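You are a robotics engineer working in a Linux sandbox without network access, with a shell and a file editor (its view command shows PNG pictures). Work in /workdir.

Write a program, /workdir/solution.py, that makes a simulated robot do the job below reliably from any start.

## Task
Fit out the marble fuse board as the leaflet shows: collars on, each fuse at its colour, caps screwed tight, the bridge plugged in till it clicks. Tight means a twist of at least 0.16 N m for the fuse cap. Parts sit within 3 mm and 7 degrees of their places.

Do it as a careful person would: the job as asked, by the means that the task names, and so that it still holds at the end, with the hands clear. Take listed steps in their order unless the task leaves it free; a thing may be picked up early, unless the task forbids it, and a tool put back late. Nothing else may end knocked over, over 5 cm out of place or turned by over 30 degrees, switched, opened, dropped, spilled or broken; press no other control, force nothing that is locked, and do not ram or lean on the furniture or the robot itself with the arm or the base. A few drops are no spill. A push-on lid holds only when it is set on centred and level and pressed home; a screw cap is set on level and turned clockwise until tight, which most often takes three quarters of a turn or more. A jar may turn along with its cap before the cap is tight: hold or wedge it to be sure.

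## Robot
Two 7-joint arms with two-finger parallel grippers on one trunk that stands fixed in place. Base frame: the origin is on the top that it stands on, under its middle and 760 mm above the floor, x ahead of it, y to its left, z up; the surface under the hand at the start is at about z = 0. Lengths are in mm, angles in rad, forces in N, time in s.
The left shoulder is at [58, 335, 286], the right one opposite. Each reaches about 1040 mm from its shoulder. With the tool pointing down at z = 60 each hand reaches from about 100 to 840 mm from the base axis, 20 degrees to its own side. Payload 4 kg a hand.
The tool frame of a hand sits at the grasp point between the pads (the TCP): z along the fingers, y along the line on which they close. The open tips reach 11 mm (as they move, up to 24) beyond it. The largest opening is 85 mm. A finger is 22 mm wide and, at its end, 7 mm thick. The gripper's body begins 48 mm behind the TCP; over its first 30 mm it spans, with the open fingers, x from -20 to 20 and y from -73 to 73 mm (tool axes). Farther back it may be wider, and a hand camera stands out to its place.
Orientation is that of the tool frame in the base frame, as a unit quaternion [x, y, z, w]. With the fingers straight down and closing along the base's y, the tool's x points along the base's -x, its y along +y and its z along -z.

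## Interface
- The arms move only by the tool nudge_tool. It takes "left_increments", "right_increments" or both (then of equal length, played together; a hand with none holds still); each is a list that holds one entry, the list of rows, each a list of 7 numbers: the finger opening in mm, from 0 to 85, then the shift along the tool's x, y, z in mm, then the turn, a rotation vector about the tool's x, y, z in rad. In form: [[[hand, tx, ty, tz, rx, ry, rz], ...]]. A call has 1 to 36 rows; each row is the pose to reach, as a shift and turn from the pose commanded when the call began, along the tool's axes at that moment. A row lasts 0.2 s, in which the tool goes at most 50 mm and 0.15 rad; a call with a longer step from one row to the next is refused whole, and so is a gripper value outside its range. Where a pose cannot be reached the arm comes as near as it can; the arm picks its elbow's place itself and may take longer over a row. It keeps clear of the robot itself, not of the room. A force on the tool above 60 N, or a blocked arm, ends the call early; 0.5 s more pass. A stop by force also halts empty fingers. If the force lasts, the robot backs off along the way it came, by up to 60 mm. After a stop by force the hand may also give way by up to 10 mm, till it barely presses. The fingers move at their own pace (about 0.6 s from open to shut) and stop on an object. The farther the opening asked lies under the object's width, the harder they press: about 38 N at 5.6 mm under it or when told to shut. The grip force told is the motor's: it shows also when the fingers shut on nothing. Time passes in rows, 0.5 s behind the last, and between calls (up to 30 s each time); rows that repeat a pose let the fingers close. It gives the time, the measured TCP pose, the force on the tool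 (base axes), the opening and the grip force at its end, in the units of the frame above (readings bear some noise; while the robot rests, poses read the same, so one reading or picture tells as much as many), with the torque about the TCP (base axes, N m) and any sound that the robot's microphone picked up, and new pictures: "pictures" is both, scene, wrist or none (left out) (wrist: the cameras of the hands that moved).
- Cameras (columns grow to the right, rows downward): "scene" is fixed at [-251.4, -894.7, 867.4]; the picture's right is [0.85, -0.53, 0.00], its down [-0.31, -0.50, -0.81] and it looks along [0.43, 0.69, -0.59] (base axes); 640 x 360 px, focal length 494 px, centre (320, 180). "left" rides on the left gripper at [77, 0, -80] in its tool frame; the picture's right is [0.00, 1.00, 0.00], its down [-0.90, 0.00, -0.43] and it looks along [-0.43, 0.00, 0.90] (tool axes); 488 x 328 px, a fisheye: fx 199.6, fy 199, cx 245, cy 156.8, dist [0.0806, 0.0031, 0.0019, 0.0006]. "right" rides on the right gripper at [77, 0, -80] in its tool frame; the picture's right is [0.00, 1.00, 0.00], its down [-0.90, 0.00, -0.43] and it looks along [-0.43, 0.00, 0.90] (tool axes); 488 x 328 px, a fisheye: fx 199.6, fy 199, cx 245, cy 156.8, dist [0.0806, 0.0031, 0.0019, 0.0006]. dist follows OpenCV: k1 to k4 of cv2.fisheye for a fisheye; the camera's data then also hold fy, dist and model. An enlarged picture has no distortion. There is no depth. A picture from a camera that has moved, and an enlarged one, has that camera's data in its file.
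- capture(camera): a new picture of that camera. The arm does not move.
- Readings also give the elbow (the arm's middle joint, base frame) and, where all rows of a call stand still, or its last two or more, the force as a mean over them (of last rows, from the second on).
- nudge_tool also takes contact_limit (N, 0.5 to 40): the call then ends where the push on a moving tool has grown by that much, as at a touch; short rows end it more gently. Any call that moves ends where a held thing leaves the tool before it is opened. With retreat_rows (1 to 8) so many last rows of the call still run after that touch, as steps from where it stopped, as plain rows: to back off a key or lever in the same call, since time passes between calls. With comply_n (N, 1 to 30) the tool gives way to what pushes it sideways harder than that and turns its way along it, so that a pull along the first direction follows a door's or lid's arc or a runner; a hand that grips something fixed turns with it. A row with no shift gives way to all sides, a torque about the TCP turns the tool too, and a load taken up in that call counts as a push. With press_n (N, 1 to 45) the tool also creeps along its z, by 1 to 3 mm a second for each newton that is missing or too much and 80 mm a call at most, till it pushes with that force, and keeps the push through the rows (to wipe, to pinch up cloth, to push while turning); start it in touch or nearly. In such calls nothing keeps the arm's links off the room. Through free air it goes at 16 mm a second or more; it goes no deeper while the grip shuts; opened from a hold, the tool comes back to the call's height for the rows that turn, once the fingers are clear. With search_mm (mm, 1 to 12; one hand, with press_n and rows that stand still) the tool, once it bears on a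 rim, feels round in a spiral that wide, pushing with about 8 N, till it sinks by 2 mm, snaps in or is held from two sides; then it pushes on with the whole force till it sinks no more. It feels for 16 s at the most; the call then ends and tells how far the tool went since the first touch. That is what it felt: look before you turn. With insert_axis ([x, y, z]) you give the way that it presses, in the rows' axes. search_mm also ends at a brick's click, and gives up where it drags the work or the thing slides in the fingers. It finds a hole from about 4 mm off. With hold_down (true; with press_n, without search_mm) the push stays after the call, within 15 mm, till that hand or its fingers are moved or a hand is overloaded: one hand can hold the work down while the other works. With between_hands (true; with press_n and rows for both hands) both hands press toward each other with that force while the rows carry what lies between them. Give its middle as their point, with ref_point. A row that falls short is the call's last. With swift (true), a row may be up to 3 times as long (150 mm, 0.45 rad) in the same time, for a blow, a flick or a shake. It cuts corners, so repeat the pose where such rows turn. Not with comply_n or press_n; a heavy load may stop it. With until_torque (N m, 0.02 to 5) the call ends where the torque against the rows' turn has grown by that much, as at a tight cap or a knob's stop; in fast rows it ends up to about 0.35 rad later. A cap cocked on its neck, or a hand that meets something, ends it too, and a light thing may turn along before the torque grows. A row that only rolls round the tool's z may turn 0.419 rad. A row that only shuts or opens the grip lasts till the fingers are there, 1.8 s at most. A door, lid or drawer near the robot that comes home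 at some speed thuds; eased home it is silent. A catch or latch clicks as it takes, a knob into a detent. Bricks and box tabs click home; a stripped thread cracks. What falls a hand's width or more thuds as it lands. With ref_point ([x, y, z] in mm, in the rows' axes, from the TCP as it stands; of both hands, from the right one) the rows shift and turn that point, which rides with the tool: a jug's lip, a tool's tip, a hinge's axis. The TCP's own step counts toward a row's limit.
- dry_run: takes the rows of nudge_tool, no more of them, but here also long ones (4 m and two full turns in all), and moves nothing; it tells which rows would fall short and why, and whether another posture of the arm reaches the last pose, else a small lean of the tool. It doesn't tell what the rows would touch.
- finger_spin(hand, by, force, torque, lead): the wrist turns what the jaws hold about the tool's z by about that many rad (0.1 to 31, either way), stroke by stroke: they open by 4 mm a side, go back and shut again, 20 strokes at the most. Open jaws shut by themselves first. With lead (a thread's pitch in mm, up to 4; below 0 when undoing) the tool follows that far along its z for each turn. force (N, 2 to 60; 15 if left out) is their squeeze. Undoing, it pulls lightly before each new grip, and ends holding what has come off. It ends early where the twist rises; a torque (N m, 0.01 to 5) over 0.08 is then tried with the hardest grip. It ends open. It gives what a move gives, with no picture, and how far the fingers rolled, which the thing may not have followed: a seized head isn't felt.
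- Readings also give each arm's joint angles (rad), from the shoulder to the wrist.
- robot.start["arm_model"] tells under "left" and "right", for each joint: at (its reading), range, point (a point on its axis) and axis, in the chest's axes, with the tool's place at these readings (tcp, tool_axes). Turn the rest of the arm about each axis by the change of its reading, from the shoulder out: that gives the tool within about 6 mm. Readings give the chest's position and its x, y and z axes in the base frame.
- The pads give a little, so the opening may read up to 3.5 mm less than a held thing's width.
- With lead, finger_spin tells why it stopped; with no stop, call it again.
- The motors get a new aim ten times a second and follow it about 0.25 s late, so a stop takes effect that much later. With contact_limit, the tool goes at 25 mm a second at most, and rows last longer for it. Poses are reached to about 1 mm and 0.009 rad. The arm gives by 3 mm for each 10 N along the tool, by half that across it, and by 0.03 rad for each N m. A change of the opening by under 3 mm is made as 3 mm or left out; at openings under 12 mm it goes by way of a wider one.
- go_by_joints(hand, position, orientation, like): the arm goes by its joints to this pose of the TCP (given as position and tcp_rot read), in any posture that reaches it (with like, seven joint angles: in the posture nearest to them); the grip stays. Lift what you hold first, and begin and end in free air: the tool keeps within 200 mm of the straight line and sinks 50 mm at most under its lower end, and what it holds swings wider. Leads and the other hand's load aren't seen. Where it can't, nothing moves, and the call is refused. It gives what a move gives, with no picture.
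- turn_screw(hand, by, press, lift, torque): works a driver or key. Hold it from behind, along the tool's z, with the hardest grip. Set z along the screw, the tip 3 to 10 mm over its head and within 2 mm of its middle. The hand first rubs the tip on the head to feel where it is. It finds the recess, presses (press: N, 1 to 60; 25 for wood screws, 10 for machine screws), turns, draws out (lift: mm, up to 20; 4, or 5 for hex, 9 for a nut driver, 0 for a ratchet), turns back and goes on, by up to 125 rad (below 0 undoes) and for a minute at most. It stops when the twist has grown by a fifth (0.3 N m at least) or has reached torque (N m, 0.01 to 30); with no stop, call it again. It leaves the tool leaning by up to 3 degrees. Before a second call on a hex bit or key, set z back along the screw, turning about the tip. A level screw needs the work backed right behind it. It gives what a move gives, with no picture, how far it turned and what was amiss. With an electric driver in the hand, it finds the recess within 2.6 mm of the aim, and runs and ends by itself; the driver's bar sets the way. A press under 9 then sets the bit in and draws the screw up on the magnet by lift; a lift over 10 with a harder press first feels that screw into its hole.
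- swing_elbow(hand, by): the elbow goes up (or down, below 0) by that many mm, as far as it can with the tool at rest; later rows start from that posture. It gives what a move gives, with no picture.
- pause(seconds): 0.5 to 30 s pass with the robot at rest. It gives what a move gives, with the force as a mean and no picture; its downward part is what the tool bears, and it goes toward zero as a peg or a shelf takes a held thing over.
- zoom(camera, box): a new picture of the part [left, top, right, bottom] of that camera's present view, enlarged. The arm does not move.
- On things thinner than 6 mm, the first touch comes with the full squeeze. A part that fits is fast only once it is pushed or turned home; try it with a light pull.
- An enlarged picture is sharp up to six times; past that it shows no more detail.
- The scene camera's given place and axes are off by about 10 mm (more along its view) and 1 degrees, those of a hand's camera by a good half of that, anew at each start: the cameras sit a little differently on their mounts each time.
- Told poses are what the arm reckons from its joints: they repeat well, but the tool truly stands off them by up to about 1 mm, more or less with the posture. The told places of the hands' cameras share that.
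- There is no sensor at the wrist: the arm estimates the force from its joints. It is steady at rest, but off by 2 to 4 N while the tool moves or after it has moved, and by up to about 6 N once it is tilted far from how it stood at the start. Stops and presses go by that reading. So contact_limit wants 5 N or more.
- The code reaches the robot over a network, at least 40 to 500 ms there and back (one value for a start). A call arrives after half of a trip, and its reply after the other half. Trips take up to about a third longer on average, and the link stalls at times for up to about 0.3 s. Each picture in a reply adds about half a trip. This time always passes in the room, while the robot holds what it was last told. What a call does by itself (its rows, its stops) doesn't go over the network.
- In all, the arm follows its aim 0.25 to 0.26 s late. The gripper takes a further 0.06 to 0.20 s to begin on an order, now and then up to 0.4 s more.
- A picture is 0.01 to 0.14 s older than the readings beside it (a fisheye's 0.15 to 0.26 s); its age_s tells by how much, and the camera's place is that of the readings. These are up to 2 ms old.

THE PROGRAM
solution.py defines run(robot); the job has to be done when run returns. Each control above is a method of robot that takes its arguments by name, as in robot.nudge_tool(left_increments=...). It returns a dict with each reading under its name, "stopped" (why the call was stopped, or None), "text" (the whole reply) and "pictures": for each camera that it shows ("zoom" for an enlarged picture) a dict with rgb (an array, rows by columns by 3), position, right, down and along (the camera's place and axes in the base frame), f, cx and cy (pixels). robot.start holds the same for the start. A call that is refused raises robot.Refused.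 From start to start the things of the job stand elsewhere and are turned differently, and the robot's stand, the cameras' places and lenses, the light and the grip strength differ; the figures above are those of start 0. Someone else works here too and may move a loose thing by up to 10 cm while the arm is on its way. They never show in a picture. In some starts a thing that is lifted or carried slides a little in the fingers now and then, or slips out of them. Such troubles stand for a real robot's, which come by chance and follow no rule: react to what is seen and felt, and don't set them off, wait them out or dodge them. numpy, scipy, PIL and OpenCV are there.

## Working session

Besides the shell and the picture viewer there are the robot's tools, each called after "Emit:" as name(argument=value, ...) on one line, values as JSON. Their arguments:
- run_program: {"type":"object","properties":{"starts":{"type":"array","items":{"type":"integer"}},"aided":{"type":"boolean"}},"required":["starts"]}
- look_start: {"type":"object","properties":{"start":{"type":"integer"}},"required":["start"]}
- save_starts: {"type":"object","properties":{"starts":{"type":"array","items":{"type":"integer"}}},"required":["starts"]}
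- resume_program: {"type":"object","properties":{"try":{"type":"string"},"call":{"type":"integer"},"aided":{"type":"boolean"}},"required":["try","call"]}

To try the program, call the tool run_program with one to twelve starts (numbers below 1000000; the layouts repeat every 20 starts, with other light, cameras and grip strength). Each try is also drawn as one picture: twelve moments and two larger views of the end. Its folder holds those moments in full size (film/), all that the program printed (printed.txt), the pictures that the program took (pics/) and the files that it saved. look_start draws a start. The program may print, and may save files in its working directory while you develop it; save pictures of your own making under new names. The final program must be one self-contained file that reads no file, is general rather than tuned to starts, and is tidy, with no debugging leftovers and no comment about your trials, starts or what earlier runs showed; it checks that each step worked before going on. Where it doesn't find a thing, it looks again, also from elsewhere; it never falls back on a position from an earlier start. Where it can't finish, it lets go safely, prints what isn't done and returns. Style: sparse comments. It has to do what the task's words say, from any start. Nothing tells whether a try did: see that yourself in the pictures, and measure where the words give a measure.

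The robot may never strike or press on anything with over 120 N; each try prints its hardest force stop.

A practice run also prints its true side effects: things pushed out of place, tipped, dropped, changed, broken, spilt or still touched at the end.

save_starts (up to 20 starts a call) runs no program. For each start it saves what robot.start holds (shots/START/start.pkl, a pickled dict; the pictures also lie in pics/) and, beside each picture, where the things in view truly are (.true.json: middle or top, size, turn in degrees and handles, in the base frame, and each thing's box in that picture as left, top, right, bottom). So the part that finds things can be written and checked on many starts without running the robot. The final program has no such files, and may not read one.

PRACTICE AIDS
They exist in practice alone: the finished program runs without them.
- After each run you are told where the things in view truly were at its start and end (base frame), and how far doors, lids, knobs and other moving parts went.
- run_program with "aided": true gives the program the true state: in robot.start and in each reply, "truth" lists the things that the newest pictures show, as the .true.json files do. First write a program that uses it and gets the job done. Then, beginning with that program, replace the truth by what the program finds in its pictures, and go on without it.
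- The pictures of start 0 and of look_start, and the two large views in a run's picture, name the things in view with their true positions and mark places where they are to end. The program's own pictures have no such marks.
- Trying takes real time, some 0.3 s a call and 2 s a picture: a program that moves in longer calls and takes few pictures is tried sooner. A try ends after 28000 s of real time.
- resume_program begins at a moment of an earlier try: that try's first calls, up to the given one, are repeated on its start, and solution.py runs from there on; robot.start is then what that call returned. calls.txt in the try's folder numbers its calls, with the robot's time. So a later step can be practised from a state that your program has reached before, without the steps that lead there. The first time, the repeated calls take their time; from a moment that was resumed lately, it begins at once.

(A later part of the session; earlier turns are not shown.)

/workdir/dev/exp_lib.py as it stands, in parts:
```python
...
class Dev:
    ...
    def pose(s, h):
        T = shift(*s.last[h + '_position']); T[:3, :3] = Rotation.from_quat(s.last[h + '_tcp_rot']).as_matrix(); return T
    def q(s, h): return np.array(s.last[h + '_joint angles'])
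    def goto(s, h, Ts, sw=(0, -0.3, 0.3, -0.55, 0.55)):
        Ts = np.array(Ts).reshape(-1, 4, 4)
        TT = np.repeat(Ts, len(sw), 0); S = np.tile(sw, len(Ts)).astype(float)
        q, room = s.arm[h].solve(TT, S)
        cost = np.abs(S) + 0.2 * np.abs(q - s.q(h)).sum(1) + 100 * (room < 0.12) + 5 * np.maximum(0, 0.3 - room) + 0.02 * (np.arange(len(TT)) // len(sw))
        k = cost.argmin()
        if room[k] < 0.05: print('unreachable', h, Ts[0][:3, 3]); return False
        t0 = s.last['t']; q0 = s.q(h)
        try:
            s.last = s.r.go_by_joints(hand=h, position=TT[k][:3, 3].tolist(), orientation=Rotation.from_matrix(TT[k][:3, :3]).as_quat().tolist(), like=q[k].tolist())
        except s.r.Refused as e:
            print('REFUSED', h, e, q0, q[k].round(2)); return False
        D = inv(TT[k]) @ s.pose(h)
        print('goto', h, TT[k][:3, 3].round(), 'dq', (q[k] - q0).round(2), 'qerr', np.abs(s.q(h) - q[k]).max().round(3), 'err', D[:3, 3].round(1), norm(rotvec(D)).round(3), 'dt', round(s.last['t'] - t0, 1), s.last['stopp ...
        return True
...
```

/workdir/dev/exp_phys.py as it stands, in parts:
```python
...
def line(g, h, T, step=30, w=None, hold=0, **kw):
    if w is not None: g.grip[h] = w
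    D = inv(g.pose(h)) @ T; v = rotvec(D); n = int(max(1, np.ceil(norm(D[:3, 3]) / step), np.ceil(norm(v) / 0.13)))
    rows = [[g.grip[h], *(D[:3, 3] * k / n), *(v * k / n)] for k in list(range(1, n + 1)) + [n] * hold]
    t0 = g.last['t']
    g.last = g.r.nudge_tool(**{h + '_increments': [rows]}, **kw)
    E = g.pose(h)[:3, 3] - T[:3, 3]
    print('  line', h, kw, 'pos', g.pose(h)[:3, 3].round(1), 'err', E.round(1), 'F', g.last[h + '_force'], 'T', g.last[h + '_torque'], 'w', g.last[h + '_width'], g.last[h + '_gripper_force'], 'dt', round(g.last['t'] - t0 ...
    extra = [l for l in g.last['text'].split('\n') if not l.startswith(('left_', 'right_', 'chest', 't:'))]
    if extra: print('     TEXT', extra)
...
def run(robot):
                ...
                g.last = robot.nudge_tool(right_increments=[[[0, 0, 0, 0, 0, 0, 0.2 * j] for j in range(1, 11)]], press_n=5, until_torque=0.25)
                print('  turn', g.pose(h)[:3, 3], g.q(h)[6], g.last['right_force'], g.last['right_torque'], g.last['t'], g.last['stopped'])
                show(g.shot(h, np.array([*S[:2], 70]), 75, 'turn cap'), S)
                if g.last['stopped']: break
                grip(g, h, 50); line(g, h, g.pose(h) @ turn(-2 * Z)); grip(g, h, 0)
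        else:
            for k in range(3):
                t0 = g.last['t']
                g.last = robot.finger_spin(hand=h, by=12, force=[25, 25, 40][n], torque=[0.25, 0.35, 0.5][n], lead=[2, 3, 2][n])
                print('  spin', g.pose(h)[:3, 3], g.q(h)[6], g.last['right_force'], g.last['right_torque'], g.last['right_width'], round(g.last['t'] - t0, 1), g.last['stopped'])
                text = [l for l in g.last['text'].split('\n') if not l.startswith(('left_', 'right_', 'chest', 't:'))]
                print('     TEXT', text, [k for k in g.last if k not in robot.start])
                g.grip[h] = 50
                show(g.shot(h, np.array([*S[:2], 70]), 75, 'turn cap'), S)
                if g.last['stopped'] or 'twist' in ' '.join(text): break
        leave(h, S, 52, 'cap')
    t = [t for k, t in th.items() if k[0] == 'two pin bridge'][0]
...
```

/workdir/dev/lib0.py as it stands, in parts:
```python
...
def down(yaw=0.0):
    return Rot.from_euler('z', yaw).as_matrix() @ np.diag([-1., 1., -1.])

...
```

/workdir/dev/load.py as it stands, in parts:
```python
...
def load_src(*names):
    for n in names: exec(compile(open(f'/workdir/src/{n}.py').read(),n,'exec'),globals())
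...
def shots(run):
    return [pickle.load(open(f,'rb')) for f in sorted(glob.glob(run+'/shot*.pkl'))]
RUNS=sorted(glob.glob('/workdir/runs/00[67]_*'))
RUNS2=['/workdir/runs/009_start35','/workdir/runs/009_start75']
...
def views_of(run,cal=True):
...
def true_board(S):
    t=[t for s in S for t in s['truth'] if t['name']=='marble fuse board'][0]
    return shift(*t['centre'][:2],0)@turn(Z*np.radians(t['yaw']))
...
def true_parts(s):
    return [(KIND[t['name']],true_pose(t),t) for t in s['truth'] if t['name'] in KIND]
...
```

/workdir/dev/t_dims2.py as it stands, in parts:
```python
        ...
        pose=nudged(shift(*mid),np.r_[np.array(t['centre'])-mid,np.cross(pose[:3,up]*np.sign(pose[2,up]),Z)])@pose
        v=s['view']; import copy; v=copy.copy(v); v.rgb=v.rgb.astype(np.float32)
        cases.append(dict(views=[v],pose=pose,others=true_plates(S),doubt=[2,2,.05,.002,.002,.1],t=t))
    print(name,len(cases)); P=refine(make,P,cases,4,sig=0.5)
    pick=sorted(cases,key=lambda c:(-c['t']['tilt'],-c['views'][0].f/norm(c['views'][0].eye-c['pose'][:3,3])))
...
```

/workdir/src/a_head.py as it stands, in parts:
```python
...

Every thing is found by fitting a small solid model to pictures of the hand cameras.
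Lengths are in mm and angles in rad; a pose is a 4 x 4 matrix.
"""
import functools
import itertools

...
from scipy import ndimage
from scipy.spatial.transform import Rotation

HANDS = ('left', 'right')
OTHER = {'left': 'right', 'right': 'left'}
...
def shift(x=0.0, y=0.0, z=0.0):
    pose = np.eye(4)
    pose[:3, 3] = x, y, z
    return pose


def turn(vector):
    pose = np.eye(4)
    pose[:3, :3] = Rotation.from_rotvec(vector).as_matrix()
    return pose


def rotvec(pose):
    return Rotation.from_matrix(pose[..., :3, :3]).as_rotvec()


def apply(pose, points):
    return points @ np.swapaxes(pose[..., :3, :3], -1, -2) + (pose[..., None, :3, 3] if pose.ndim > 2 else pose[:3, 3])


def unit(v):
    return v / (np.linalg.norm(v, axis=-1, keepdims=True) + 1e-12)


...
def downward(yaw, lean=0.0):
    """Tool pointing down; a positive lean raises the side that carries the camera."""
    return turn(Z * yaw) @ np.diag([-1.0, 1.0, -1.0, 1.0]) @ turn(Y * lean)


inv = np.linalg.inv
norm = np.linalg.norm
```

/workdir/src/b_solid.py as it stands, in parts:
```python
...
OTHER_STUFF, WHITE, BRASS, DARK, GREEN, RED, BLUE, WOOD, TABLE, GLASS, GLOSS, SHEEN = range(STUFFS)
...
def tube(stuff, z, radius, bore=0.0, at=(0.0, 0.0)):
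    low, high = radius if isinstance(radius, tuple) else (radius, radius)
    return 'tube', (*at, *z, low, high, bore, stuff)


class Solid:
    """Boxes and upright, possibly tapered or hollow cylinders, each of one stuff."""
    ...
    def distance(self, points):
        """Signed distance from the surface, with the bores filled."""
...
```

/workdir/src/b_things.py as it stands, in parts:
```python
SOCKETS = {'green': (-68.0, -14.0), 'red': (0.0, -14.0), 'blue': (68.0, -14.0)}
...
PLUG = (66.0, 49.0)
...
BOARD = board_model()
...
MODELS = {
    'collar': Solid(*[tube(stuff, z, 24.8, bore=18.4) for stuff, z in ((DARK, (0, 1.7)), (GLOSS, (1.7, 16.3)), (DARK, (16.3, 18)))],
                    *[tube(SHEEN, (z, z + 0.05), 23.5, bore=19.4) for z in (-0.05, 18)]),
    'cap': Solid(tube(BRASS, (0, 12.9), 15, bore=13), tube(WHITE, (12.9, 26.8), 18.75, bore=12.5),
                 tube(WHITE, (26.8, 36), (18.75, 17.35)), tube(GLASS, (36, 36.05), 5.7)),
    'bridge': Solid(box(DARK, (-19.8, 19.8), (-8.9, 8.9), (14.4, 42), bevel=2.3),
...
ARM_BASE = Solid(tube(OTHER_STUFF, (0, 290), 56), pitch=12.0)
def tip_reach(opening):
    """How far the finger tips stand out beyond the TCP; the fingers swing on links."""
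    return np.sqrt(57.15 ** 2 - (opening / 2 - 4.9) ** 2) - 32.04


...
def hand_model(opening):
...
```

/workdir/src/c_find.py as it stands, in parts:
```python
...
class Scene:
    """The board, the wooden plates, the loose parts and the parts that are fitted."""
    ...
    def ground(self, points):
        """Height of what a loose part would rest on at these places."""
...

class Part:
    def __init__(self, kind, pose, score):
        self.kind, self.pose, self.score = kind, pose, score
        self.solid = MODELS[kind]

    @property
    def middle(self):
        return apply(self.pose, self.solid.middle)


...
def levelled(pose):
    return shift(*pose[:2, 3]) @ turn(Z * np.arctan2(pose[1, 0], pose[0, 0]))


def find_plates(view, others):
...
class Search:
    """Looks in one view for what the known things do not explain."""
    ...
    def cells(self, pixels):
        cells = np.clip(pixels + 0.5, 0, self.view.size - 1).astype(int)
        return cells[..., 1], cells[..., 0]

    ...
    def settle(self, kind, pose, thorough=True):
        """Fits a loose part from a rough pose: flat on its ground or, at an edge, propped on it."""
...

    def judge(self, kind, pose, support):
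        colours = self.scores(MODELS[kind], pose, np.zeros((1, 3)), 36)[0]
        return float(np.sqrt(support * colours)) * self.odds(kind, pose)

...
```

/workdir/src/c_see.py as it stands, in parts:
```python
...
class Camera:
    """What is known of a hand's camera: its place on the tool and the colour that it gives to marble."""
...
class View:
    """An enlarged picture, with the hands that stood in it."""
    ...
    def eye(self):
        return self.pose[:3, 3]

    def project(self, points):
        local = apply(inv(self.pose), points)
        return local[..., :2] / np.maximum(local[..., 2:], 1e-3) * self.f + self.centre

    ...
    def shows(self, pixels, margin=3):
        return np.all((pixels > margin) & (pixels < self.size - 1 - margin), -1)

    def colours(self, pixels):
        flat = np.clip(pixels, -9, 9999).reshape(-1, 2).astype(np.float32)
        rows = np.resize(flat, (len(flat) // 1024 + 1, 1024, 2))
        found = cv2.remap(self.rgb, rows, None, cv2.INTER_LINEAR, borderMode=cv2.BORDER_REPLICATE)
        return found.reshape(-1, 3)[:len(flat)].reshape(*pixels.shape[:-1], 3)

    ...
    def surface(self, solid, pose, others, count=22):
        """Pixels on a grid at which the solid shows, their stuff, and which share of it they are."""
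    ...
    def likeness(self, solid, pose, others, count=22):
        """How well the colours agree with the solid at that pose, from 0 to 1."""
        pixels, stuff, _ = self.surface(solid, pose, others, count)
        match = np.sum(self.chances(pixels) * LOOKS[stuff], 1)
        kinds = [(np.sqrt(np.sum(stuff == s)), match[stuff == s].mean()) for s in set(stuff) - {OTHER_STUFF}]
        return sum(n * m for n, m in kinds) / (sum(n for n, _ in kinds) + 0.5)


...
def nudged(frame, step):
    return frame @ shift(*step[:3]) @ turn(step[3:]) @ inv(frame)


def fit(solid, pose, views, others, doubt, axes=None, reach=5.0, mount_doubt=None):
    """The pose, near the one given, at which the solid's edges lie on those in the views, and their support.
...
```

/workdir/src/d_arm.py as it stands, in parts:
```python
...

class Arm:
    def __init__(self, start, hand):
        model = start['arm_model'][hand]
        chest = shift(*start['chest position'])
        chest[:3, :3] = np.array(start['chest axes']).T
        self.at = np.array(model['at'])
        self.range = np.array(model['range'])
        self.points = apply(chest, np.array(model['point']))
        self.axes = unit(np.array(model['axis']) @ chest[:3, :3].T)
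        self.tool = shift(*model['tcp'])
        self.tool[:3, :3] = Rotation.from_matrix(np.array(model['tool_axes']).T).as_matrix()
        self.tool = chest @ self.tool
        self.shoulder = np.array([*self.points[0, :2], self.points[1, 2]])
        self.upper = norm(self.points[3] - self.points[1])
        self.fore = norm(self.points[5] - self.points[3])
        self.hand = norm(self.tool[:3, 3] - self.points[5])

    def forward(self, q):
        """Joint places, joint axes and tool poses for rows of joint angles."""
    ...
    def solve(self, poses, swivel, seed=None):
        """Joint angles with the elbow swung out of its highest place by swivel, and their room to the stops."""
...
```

View /workdir/pics/m.png

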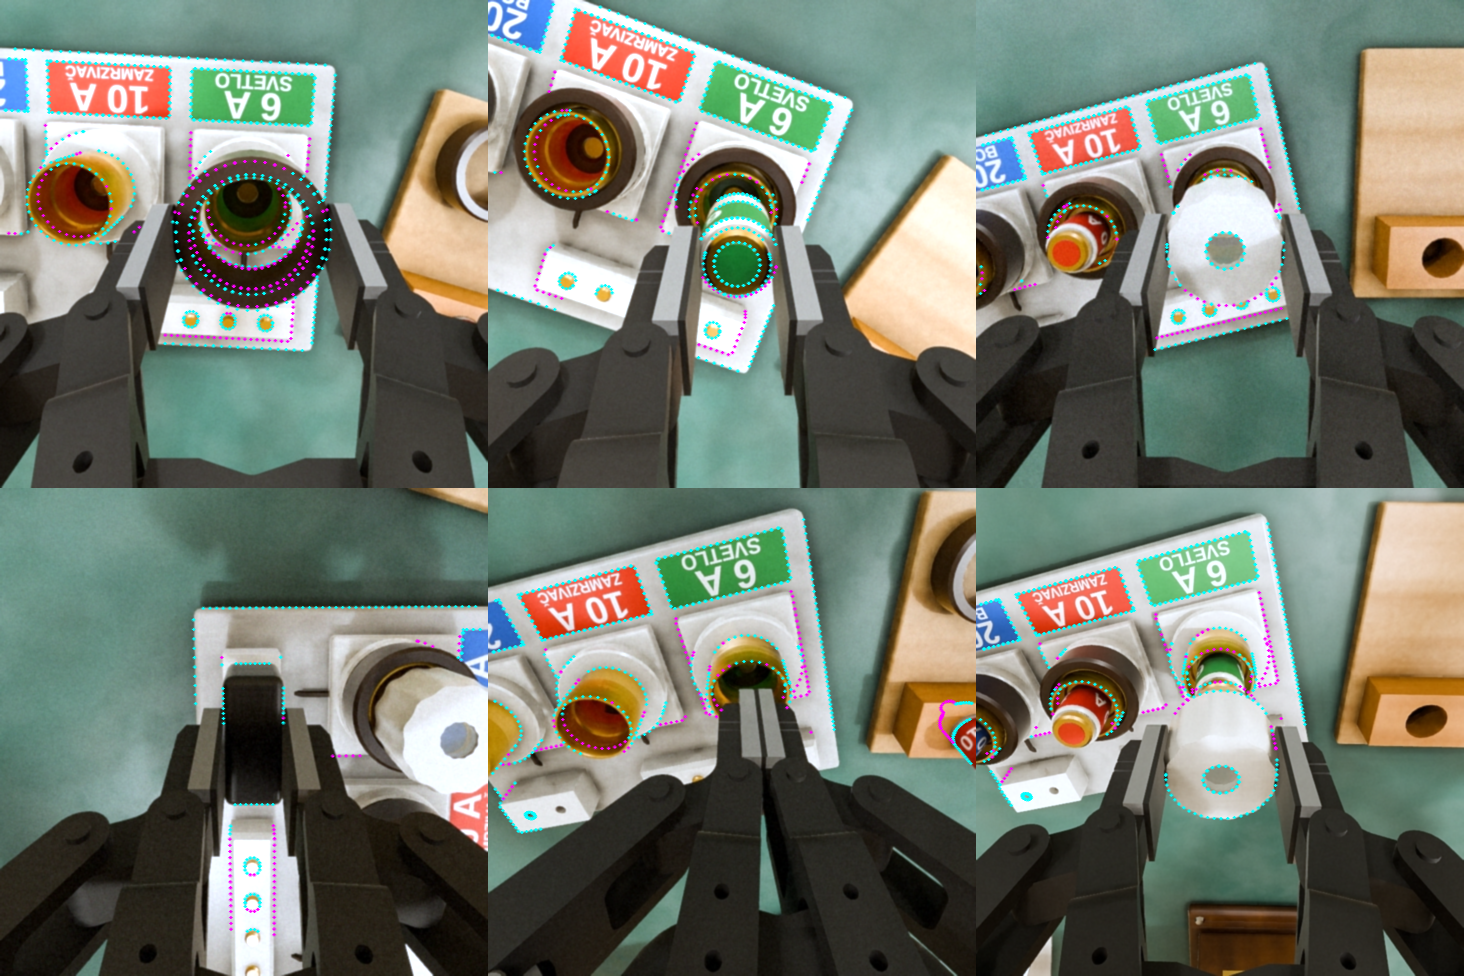

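```bash
cd /workdir; cat >> src/d_arm.py <<'E'

    def bones(self, q):
        """Centres of balls of radius LIMB that cover the arm from the shoulder to the finger tips."""
        joints, _, tool = self.forward(q)
        ends = [joints[:, 1], joints[:, 3], joints[:, 5], tool[:, :3, 3] - 120 * tool[:, :3, 2]]
        balls = [a + (b - a) * k / count for a, b, count in zip(ends, ends[1:], (7, 5, 3)) for k in range(count)]
        gripper = np.array([(0, 0, -120), (60, 0, -95), (0, -30, -60), (0, 30, -60), (0, 0, -20)])
        return np.concatenate([np.stack(balls, 1), apply(tool, gripper)], 1)

    def swivel(self, q):
        joints = self.forward(q[None])[0][0] - self.shoulder
        side = unit(np.cross(Z, joints[5]))
        return np.arctan2(joints[3] @ side, joints[3] @ np.cross(unit(joints[5]), side))
E
sed -i 's/^class Arm:/LIMB = 48.0\n\n\nclass Arm:/' src/d_arm.py
cat > src/e_rig.py <<'E'


# ---------------------------------------------------------------- moving

class Trouble(Exception):
    """A step did not go as it should."""


@dataclasses.dataclass
class Stance:
    hand: str
    pose: np.ndarray
    q: np.ndarray
    cost: float


@dataclasses.dataclass
class Load:
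    """A part in a hand: its pose in the tool's frame, and where it was taken from."""
    hand: str
    kind: str
    hold: np.ndarray
    width: float
    origin: np.ndarray
    failures: int = 0


def camera_pose(picture):
    pose = shift(*picture['position'])
    pose[:3, :3] = Rotation.from_matrix(np.array([picture[k] for k in ('right', 'down', 'along')]).T).as_matrix()
    return pose


def apart(a, b):
    """Distance and angle between poses."""
    between = inv(a) @ b
    return norm(between[..., :3, 3], axis=-1), norm(rotvec(between), axis=-1)


def paced(path, step):
    """The poses of the rows that follow a path, the last row a short one."""
    path = np.array(path)
    far, angle = apart(path[:-1], path[1:])
    length = np.r_[0, np.cumsum(np.maximum(far / step, angle / 0.135) + 1e-6)]
    brisk = max(length[-1] - 0.25, 0)
    marks = np.r_[np.linspace(0, brisk, int(np.ceil(brisk)) + 1)[1:], length[-1]]
    rows = np.tile(np.eye(4), (len(marks), 1, 1))
    rows[:, :3, :3] = Slerp(length, Rotation.from_matrix(path[:, :3, :3]))(marks).as_matrix()
    rows[:, :3, 3] = np.array([np.interp(marks, length, p) for p in path[:, :3, 3].T]).T
    return rows


class Rig:
    """The arms, their fingers and their cameras."""

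    def __init__(self, robot):
        self.robot, self.state, self.load = robot, robot.start, None
        self.arms = {hand: Arm(robot.start, hand) for hand in HANDS}
        self.lenses = {hand: robot.start['pictures'][hand] for hand in HANDS}
        self.cameras = {hand: Camera(inv(self.pose(hand)) @ camera_pose(self.lenses[hand])) for hand in HANDS}
        self.opening = dict.fromkeys(HANDS, 85.0)

    def pose(self, hand):
        pose = shift(*self.state[hand + '_position'])
        pose[:3, :3] = Rotation.from_quat(self.state[hand + '_tcp_rot']).as_matrix()
        return pose

    def joints(self, hand):
        return np.array(self.state[hand + '_joint angles'])

    def width(self, hand):
        return self.state[hand + '_width']

    def holds(self, hand):
        return self.load is not None and self.load.hand == hand

    def lowest(self, hand, poses):
        """Height of the lowest point of the hand and its load."""
        points = hand_model(round(self.width(hand))).edges[:, :3]
        if self.holds(hand):
            points = np.r_[points, apply(self.load.hold, MODELS[self.load.kind].edges[:, :3])]
        return apply(poses, points)[..., 2].min(-1)

    def call(self, control, **arguments):
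        """Runs a control; tells whether it ended early."""
        try:
            self.state = getattr(self.robot, control)(**arguments)
        except self.robot.Refused as refusal:
            raise Trouble(f'{control} was refused: {refusal}') from None
        if self.load and self.width(self.load.hand) < 7:
            self.load = None
            raise Trouble('the part slipped out of the fingers')
        return bool(self.state['stopped'])

    def rows(self, hand, rows, **options):
        return self.call('nudge_tool', **{hand + '_increments': [np.array(rows, float).tolist()]}, **options)

    def increments(self, hand, poses):
        steps = inv(self.pose(hand)) @ poses
        return {hand + '_increments': [np.c_[np.full(len(steps), self.opening[hand]), steps[:, :3, 3], rotvec(steps)].tolist()]}

    def play(self, paths, **options):
        """Takes hands through a pose for each row; tells whether a touch ended it early."""
        count = max(len(path) for path in paths.values())
        for rows in np.array_split(np.arange(count), -(-count // 22)):
            arguments = {}
            for hand, path in paths.items():
                arguments.update(self.increments(hand, path[np.minimum(rows, len(path) - 1)]))
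            if self.call('nudge_tool', **arguments, **options):
                if 'as was asked' in self.state['stopped']:
                    return True
                raise Trouble('the arm was stopped: ' + self.state['stopped'])
            if not all(self.is_at(hand, path[min(rows[-1], len(path) - 1)], 5) for hand, path in paths.items()):
                raise Trouble('the arm fell short')
        return False

    def is_at(self, hand, pose, within):
        far, angle = apart(self.pose(hand), pose)
        return far < within and angle < within / 100

    def line(self, hand, *poses, step=25.0, **options):
        return self.play({hand: paced([self.pose(hand), *poses], step)}, **options)

    def feel(self, hand, *poses, force=8.0):
        return self.line(hand, *poses, step=10.0, contact_limit=force)

    def rise(self, hand, level):
        by = level - self.lowest(hand, self.pose(hand))
        if by > 2:
            self.line(hand, shift(z=by) @ self.pose(hand), step=35.0)

    def reaches(self, hand, pose):
        rows = self.increments(hand, paced([self.pose(hand), pose], 40.0))
        return 'fall short' not in self.robot.dry_run(**rows)['text']

    def route(self, stance, level):
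        """A path on which the joints turn evenly, with the hand and its load kept above the level."""
        hand, share = stance.hand, np.linspace(0, 1, 41)[:, None]
        now, q = self.pose(hand), self.joints(hand)
        path = self.arms[hand].forward(q + share * (stance.q - q))[2]
        straight = now[:3, 3] + share * (stance.pose[:3, 3] - now[:3, 3])
        bow = path[:, :3, 3] - path[0, :3, 3] - share * (path[-1, :3, 3] - path[0, :3, 3])
        bow[:, 2] = np.maximum(bow[:, 2], 0)
        path[:, :3, 3] = straight + bow
        path[0], path[-1] = now, stance.pose
        path[:, 2, 3] += np.maximum(0, level - self.lowest(hand, path))
        return np.array([now, *path])

    def travel(self, level, *stances):
        """Takes each hand to its stance or, where that lies under the level, straight above it."""
        paths = {stance.hand: paced(self.route(stance, level), 44.0) for stance in stances}
        try:
            self.play(paths)
        except Trouble as trouble:
            if 'fell short' not in str(trouble):
                raise
        for stance in stances:
            hand, goal, arm = stance.hand, paths[stance.hand][-1], self.arms[stance.hand]
            if not self.is_at(hand, goal, 5) or abs(arm.swivel(self.joints(hand)) - arm.swivel(stance.q)) > 0.45:
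                self.repose(stance, goal, level)

    def repose(self, stance, goal, level):
        """Brings the elbow, and with it the hand, to where they should be."""
        hand = stance.hand
        if not self.is_at(hand, goal, 20):
            self.rise(hand, level + 60)
            goal = shift(z=max(0, level + 60 - self.lowest(hand, goal))) @ goal
        swivel = np.array([self.arms[hand].swivel(stance.q)])
        like = self.arms[hand].solve(goal[None], swivel, stance.q[None])[0][0]
        if self.call('go_by_joints', hand=hand, position=goal[:3, 3].tolist(), like=like.tolist(),
                     orientation=Rotation.from_matrix(goal[:3, :3]).as_quat().tolist()) or not self.is_at(hand, goal, 6):
            raise Trouble('the arm did not get to its place')

    def fingers(self, hand, opening):
        self.opening[hand] = float(np.clip(opening, 0, 85))
        self.rows(hand, [[self.opening[hand], 0, 0, 0, 0, 0, 0]])
        return self.width(hand)

    def press(self, hand, force, **options):
        """Pushes straight down."""
        self.rows(hand, [[self.opening[hand], 0, 0, 0, 0, 0, 0]] * 5, press_n=force,
                  insert_axis=(-self.pose(hand)[2, :3]).tolist(), **options)

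    def roll_room(self, hand):
        """How far the last joint can roll the tool anticlockwise (negative) and clockwise, seen along the fingers."""
        arm = self.arms[hand]
        ends = (0.87 * arm.range[6] - self.joints(hand)[6]) * np.sign(arm.axes[6] @ arm.tool[:3, 2])
        return ends.min(), ends.max()

    def roll(self, hand, angle, sink=0.0, **options):
        """Sets the fingers, then rolls the tool about its axis and sinks it in two steps on the way."""
        count = int(np.ceil(abs(angle) / 0.41))
        rows, depth = [[self.opening[hand], 0, 0, 0, 0, 0, 0]], 0.0
        for k in range(count):
            for _ in range((k == 0) + (k == count // 2) if sink else 0):
                depth += sink / 2
                rows.append([self.opening[hand], 0, 0, depth, 0, 0, angle * k / count])
            rows.append([self.opening[hand], 0, 0, depth, 0, 0, angle * (k + 1) / count])
        return self.rows(hand, rows + rows[-1:], **options)

    def look(self, hand, point, half):
        """An enlarged picture of what lies within half of the point."""
        camera, lens = self.cameras[hand], self.lenses[hand]
        sight = apply(inv(self.pose(hand) @ camera.mount), np.array(point, float))
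        angle = np.arctan2(norm(sight[:2]), sight[2])
        centre = unit(sight[:2]) * angle * (1 + lens['dist'][0] * angle ** 2) * lens['f'] + (lens['cx'], lens['cy'])
        size = np.array(lens['rgb'].shape[1::-1])
        side = np.clip(lens['f'] * np.arctan2(half, norm(sight)), 30, 125)
        centre = np.clip(centre, side, size - side)
        picture = self.robot.zoom(camera=hand, box=np.r_[centre - side, centre + side].astype(int).tolist())['pictures']['zoom']
        hands = [(hand_model(round(self.width(h))), self.pose(h)) for h in HANDS]
        return View(picture, camera, camera_pose(picture) @ inv(camera.told), hands)
E
python3 - <<'E'
p='/workdir/src/a_head.py'; s=open(p).read()
s=s.replace("import functools\n","import dataclasses\nimport functools\n").replace("from scipy.spatial.transform import Rotation","from scipy.spatial import ConvexHull\nfrom scipy.spatial.transform import Rotation, Slerp")
open(p,'w').write(s)
import pickle
st=pickle.load(open('/workdir/shots/0/start.pkl','rb'))
print(st.keys()); print({k:v for k,v in st['pictures']['left'].items() if k!='rgb'}); print(st['arm_model']['left'])
s=pickle.load(open('/workdir/runs/009_start35/shot002.pkl','rb')); print({k:v for k,v in s['pic'].items() if k!='rgb'}, s['tool']@s['mount'])
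s=pickle.load(open('/workdir/runs/007_start23/shot001.pkl','rb')); print({k:v for k,v in s['pic'].items() if k!='rgb'}, s['pic']['rgb'].shape, s['tool']@s['mount'])
E
```

```text
dict_keys(['stopped', 'text', 't', 'left_position', 'left_tcp_rot', 'left_force', 'left_torque', 'left_width', 'left_gripper_force', 'left_joint angles', 'left_elbow', 'right_position', 'right_tcp_rot', 'right_force', 'right_torque', 'right_width', 'right_gripper_force', 'right_joint angles', 'right_elbow', 'chest position', 'chest axes', 'pictures', 'arm_model'])
{'position': array([398.4, 261.9, 375.7]), 'right': array([-3.e-04,  1.e+00, -7.e-04]), 'down': array([9.025e-01, 6.000e-04, 4.307e-01]), 'along': array([ 4.307e-01, -4.000e-04, -9.025e-01]), 'f': 199.6, 'cx': 245.0, 'cy': 156.8, 'fy': 199.0, 'dist': array([0.0806, 0.0031, 0.0019, 0.0006]), 'model': 'fisheye', 'age_s': 0.23}
{'at': [-0.34924, 0.36704, -0.71838, 1.53955, 0.24609, 1.32732, 2.74645], 'range': [[-3.05433, 3.05433], [-2.19911, 2.19911], [-3.05433, 3.05433], [0.03491, 2.53073], [-3.05433, 3.05433], [-2.04204, 2.04204], [-3.05433, 3.05433]], 'point': [[60.0, 330.0, -128.3], [58.2, 335.1, 0.0], [126.9, 366.9, 196.4], [195.8, 386.9, 394.3], [380.5, 303.1, 345.6], [475.3, 263.3, 320.1], [475.3, 263.2, 152.6]], 'axis': [[0.0, 0.0, -1.0], [-0.3422, 0.9396, 0.0], [0.3372, 0.1228, 0.9334], [0.3195, 0.9177, -0.2362], [0.8957, -0.3739, -0.2409], [0.3853, 0.9228, 0.0003], [0.0003, 0.0002, -1.0]], 'slides': [False, False, False, False, False, False, False], 'tcp': [475.3, 263.2, 10.6], 'tool_axes': [[-1.0, 0.0004, -0.0003], [0.0004, 1.0, 0.0002], [0.0003, 0.0002, -1.0]]}
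{'position': array([269. ,  32.9, 196. ]), 'right': array([-0.3013,  0.9535,  0.0052]), 'down': array([0.9436, 0.2975, 0.1454]), 'along': array([ 0.1372,  0.0487, -0.9894]), 'f': 357.5, 'cx': 249.2, 'cy': 154.6, 'age_s': 0.221} [[-3.01504194e-01  9.43416814e-01  1.38411413e-01  2.68276791e+02]
 [ 9.53447684e-01  2.97422612e-01  4.97502276e-02  3.25578646e+01]
 [ 5.75103674e-03  1.46967632e-01 -9.89172551e-01  1.95541919e+02]
 [ 0.00000000e+00  0.00000000e+00  0.00000000e+00  1.00000000e+00]]
{'position': array([358.6, 279.3, 400. ]), 'right': array([-0.2522,  0.9677, -0.0022]), 'down': array([0.9677, 0.2522, 0.0047]), 'along': array([ 5.2e-03, -9.0e-04, -1.0e+00]), 'f': 366.2, 'cx': 243.8, 'cy': 309.1, 'age_s': 0.236} (488, 488, 3) [[-2.52064538e-01  9.67730454e-01  6.54144957e-03  3.58183706e+02]
 [ 9.67715852e-01  2.52055890e-01 -7.26650045e-04  2.79172770e+02]
 [-2.35341452e-03  6.14049167e-03 -1.00001008e+00  4.00013584e+02]
 [ 0.00000000e+00  0.00000000e+00  0.00000000e+00  1.00000000e+00]]
```

```bash
cd /workdir; cat > dev/t_lag.py <<'E'
exec(open('/workdir/dev/load.py').read()); load_src('d_arm','e_rig')
for run in RUNS[:4]+RUNS2[:1]:
    S=shots(run)
    D=np.array([np.r_[(d:=inv(s['tool'])@camera_pose(s['pic'])@inv(s['mount']))[:3,3],1000*rotvec(d)] for s in S if s['hand']=='left' and s['tag'] not in ('middle',) and not s['tag'].startswith('far')])
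    print(run[-2:],D.mean(0),D.std(0))
S,c=views_of(RUNS2[0])
for mode in (0,1):
    E=[]
    for s in S:
        if s['hand']=='right' and s['tag'].startswith(('over','placed','turn','board')):
            v=s['view']; v.tool=camera_pose(s['pic'])@inv(s['mount']) if mode else s['tool']
            O=[(MODELS[k],p) for k,p,t in true_parts(s) if p is not None]
            B,sup=fit(BOARD,true_board([s]),[v],O,(3,3,2,.01,.01,.03),reach=4); E.append((B[:3,3]-true_board([s])[:3,3]))
    print(mode,np.mean(E,0),np.std(E,0))
E
python3 dev/t_lag.py
```

```text
22 [-0.68 -0.53 -0.51  0.2  -0.32  0.67] [0.21 0.55 0.13 1.55 1.16 1.08]
26 [-0.2  -1.08 -0.18 -0.4   1.74  0.5 ] [0.22 0.28 0.33 1.14 0.5  0.79]
32 [ 0.32  0.16  0.27 -0.78 -0.18 -0.68] [0.44 0.23 0.22 1.17 0.79 0.35]
38 [ 0.2  -0.25 -0.33 -1.59 -0.73 -0.32] [0.3  0.45 0.09 1.8  0.13 1.27]
35 [-0.7  -0.19 -0.48 -0.02  0.64  0.4 ] [0.24 0.24 0.13 0.8  0.8  0.95]
0 [ 0.27 -0.66  0.13] [0.58 0.32 0.57]
1 [1.96 0.24 0.06] [1.5  1.4  0.69]
```

```bash
cd /workdir; sed -i 's/return View(picture, camera, camera_pose(picture) @ inv(camera.told), hands)/return View(picture, camera, self.pose(hand), hands)/' src/e_rig.py
cat > src/f_plan.py <<'E'


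# ---------------------------------------------------------------- planning

SIDE = {'left': 1, 'right': -1}
SWIVELS = np.array([0.45, 0.1, 0.75, -0.3])
LEANS = (0.0, 0.18, 0.32, 0.45, 0.58, -0.2, -0.38)
STEEPEST = np.cos(0.66)

# The widths that the jaws can close on; then, for each way in, the tool's pitch from the part's top,
# the height at which it aims, and how far the finger tips go past that.
QUARTER = np.pi / 2
GRIPS = {
    'collar': ((50,), ((0, 3.5, 0), (QUARTER, 9, 12), (-QUARTER, 9, 12))),
    'fuse': ((22,), ((0, 33.5, 0), (QUARTER, 19, 8.5), (-QUARTER, 19, 8.5), (np.pi, 28, 0))),
    'cap': ((38,), ((0, 14, 0), (QUARTER, 20, 14), (-QUARTER, 20, 14), (np.pi, 26, 0))),
    'bridge': ((18, 40), ((0, 22, 0), (QUARTER, 27, 6), (-QUARTER, 27, 6), (np.pi, 32, 0))),
}


@dataclasses.dataclass
class Grip:
    """The tool's pose in a part's frame, and the openings before and after closing."""
    pose: np.ndarray
    width: float
    opening: float
    cost: float


def grips(kind, spare, shallow):
    widths, ways = GRIPS[kind.split()[-1]]
    for (k, width), (pitch, height, past), lean in itertools.product(enumerate(widths), ways, LEANS):
        pose = turn(Z * k * QUARTER) @ shift(z=height) @ downward(0, pitch) @ shift(z=past - 11 * abs(np.sin(lean)) - shallow)
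        cost = (0.7 if lean > 0 else 1.6) * lean ** 2 + 0.4 * abs(lean) + 0.2 * k + 0.12 * shallow + 0.05 * (17 - spare)
        yield Grip(pose @ turn(Y * lean) @ shift(z=-tip_reach(width)), width, width + spare, cost)


def spins(kind):
    """The turns about its axis that leave a part as it is."""
    count = 2 if kind == 'bridge' else 24
    return np.array([turn(Z * 2 * np.pi * k / count) for k in range(count)])


def from_top(hold):
    return hold[2, 2] < -STEEPEST


def clearance(points, things):
    """Least distance of each set of points from the table and the things, as far as it is under 14."""
    gaps = np.minimum(points[..., 2], 14)
    low = points[..., 2] < 115
    places, least = points[low], gaps[low]
    for solid, pose in things:
        near = np.flatnonzero(np.all(np.abs(places[:, :2] - apply(pose, solid.middle)[:2]) < solid.radius + 14, 1))
        least[near] = np.minimum(least[near], solid.distance(apply(inv(pose), places[near])))
    gaps[low] = least
    return gaps.min(-1)


def least_gap(points, others):
    squares = np.sum(points ** 2, -1)[..., None] - 2 * points @ others.T + np.sum(others ** 2, -1)
    return np.sqrt(np.maximum(squares.min((-1, -2)), 0))


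def squeeze(gap, least, enough):
    """A cost that grows as the gap narrows, and is infinite under the least."""
    return np.where(gap < least, np.inf, 2 * (np.maximum(enough - gap, 0) / (enough - least)) ** 2)


def effort(q_a, q_b):
    return 0.14 * np.abs(q_a - q_b).max(-1)


class Planner:
    """Chooses among poses of a hand by reach, by room and by the way there."""

    def __init__(self, rig, scene):
        self.rig, self.scene, self.shunned = rig, scene, []
        self.posts = np.array([(*arm.shoulder[:2], z) for arm in rig.arms.values() for z in range(0, 330, 40)]
                              + [(0, 0, z) for z in range(0, 800, 40)], float)
        self.homes = {}
        for hand in HANDS:
            poses = [shift(330, 410 * SIDE[hand], 280) @ downward(yaw * SIDE[hand], 0.15) for yaw in (-0.3, -0.6, 0.9)]
            self.homes[hand] = self.best(hand, poses, alone=True, start=0.0)

    def straying(self, points):
        """Other things stand around the job's own, so a hand should not reach out past these unless it is high."""
        corners = [apply(pose, solid.edges[::9, :3])[:, :2] for solid, pose in self.scene.things()]
        if not corners:
            return np.zeros(len(points))
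        sides = ConvexHull(np.concatenate([*corners, self.posts[:, :2]])).equations
        out = (points[..., :2] @ sides[:, :2].T + sides[:, 2]).max(-1) - 0.3 * points[..., 2]
        return 0.025 * np.maximum(0, np.where(points[..., 2] < 330, out, 0).max(-1) - 15)

    def rate(self, hand, poses, openings=(85,), but=None, alone=False):
        """Costs and joint angles, for each pose and each place of the elbow."""
        arm, poses = self.rig.arms[hand], np.array(poses)
        cost, q = np.full((len(poses), len(SWIVELS)), np.inf), np.zeros((len(poses), len(SWIVELS), 7))
        span = norm(poses[:, :3, 3] - arm.hand * poses[:, :3, 2] - arm.shoulder, axis=1)
        live = np.flatnonzero((span > 245) & (span < arm.upper + arm.fore - 10))
        if not len(live):
            return cost, q
        points = apply(poses[live], np.concatenate([hand_model(round(o)).edges[k % 2::2, :3] for k, o in enumerate(openings)]))
        things = self.scene.things(but)
        own = squeeze(clearance(points + 6 * Z, things), 1.5, 11) + self.straying(points[:, ::5])
        own += np.where(clearance(points, things) < 1.2, np.inf, 0)
        own += squeeze(least_gap(points[:, ::3], self.posts) - LIMB, 8, 45)
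        for pose in (pose for h, pose in self.shunned if h == hand):
            far, angle = apart(pose, poses[live])
            own += 2.0 * ((far < 25) & (angle < 0.3))
        live, own = live[own < 50], own[own < 50]
        if not len(live):
            return cost, q
        swivels = np.tile(SWIVELS * SIDE[hand], len(live))
        found, room = arm.solve(np.repeat(poses[live], len(SWIVELS), 0), swivels)
        others = self.posts[norm(self.posts[:, :2] - arm.shoulder[:2], axis=1) > 1]
        if not alone:
            others = np.r_[others, self.rig.arms[OTHER[hand]].bones(self.homes[OTHER[hand]].q[None])[0]]
        posture = squeeze(room, 0.1, 0.45) + squeeze(least_gap(arm.bones(found), others) - 2 * LIMB, 5, 60)
        cost[live] = own[:, None] + posture.reshape(len(live), -1) + 0.9 * (SWIVELS - SWIVELS[0]) ** 2
        q[live] = found.reshape(len(live), -1, 7)
        return cost, q

    def best(self, hand, poses, extra=0.0, start=1.0, **options):
        cost, q = self.rate(hand, poses, **options)
        cost = cost + np.reshape(extra, (-1, 1)) + start * effort(q, self.rig.joints(hand))
        k, s = np.unravel_index(cost.argmin(), cost.shape)
        return Stance(hand, np.array(poses[k]), q[k, s], cost[k, s])

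    def overlook(self, hand, spot, far, yaws):
        """A stance with the camera that far above the spot, and the fingers out of its way."""
        mount, poses = self.rig.cameras[hand].mount, []
        for yaw in yaws:
            tool = downward(yaw, 0.42)
            sight = (tool @ mount)[:3, :3] @ unit(np.array([0, -0.14, 1]))
            poses.append(shift(*(np.r_[spot[:2], 0] - far * sight - (tool @ mount)[:3, 3])) @ tool)
        return self.best(hand, poses)

    def setting(self, hand, kind, hold, width, seat, start=1.0):
        """The stance in which a held part is at its seat."""
        return self.best(hand, seat @ spins(kind) @ inv(hold), openings=(width, width + 10), start=start)

    def taking(self, part, seat):
        """The stance and grip in which to take a loose part, so that it can be brought to the seat."""
        hands = sorted(HANDS, key=lambda hand: norm(part.middle - self.rig.arms[hand].shoulder))
        best = None
        for (spare, shallow), hand in itertools.product(((17, 0), (10, 0), (12, 4), (12, 8)), hands):
            found = self.takings(hand, part, seat, list(grips(part.kind, spare, shallow)))
            if found and (best is None or found[0].cost < best[0].cost):
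                best = found
            if best and best[0].cost < (3.0 if from_top(inv(best[1].pose)) else 6.0) + 0.4 * (17 - spare + shallow):
                break
        return best

    def takings(self, hand, part, seat, choices):
        found, direct, turns = [], [], spins(part.kind)
        for grip in choices:
            poses = part.pose @ turns @ grip.pose
            poses = poses[(poses[:, 2, 2] < -STEEPEST) & (np.abs(poses[:, 2, 1]) < np.abs(poses[:, 2, 1]).min() + 0.25)]
            if len(poses):
                cost, q = self.rate(hand, poses, (grip.opening, grip.width), but=part)
                cost += grip.cost + 3 * poses[:, 2, 1:2] ** 2 + effort(q, self.rig.joints(hand))
                if np.isfinite(cost.min()):
                    direct.append((cost.min(), grip, poses, cost, q))
        for least, grip, poses, cost, q in sorted(direct, key=lambda d: d[0])[:4]:
            if found and least > min(f[0].cost for f in found) - 0.2:
                break
            if from_top(inv(grip.pose)):
                then, then_q = self.rate(hand, seat @ turns @ grip.pose, (grip.width, grip.width + 10))
                cost = cost + (then.ravel() + effort(q[:, :, None], then_q.reshape(-1, 7))).min(-1)
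            else:
                k, s = np.unravel_index(cost.argmin(), cost.shape)
                meeting = self.meeting(hand, part.kind, inv(grip.pose), grip.width, seat, q[k, s])
                cost = cost + (1 + meeting[0].cost if meeting else np.inf)
            k, s = np.unravel_index(cost.argmin(), cost.shape)
            if np.isfinite(cost[k, s]):
                found.append((Stance(hand, poses[k], q[k, s], cost[k, s]), grip))
        return min(found, key=lambda f: f[0].cost, default=None)

    def second_grips(self, taker, kind, hold, width, seat):
        """The grips from the top in which the other hand can take over a held part and set it."""
        given = np.concatenate([hand_model(round(w)).edges[:, :3] for w in (width, width + 12)])
        found = []
        for grip in (g for shallow in (0, 5) for g in grips(kind, 14, shallow) if from_top(inv(g.pose))):
            poses = hold @ spins(kind) @ grip.pose
            poses = poses[np.abs(poses[:, 1, 1]) < 0.14]
            costs = []
            for pose in poses:
                gap = min(hand_model(round(w)).distance(apply(inv(pose), given)).min() for w in (grip.width, grip.opening))
                costs.append(grip.cost + squeeze(gap, 2.5, 12))
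            found += [(cost, grip, inv(hold) @ pose) for cost, pose in zip(costs, poses) if np.isfinite(cost)]
        setting, kept = {}, []
        for cost, grip, pose in sorted(found, key=lambda f: f[0])[:12]:
            if id(grip) not in setting:
                setting[id(grip)] = self.setting(taker, kind, inv(grip.pose), grip.width, seat, start=0.0)
            stance = setting[id(grip)]
            if np.isfinite(stance.cost):
                kept.append((Grip(pose, grip.width, grip.opening, cost + stance.cost), stance))
        return sorted(kept, key=lambda k: k[0].cost)[:4]

    def meeting(self, giver, kind, hold, width, seat, start):
        """The giver's stance, the taker's stance and its grip, for passing a part from hand to hand."""
        taker, best = OTHER[giver], None
        leans = np.array([turn(Z * yaw) @ turn(Y * pitch) for yaw in (0, -0.35, 0.35) for pitch in (0, -0.4, 0.4, -0.8, 0.8)])
        for grip, setting in self.second_grips(taker, kind, hold, width, seat):
            a, b = inv(hold)[:3, 2], grip.pose[:3, 2]
            across = unit(b - a) * SIDE[giver]
            ahead = unit(np.cross(a + b + 0.05 * inv(hold)[:3, 0], across))
            level = np.eye(4)
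            level[:3, :3] = ahead, across, np.cross(ahead, across)
            parts = np.concatenate([shift(x, 0, 215) @ leans @ level @ shift(*-MODELS[kind].middle) for x in (330, 390)])
            give, give_q = self.rate(giver, parts @ inv(hold), (width,), alone=True)
            take, take_q = self.rate(taker, parts @ grip.pose, (grip.opening,), alone=True)
            give += effort(give_q, start)
            take += effort(take_q, self.homes[taker].q) + effort(take_q, setting.q)
            cost = give.min(1) + take.min(1) + grip.cost
            k = cost.argmin()
            if np.isfinite(cost[k]) and (best is None or cost[k] < best[0].cost):
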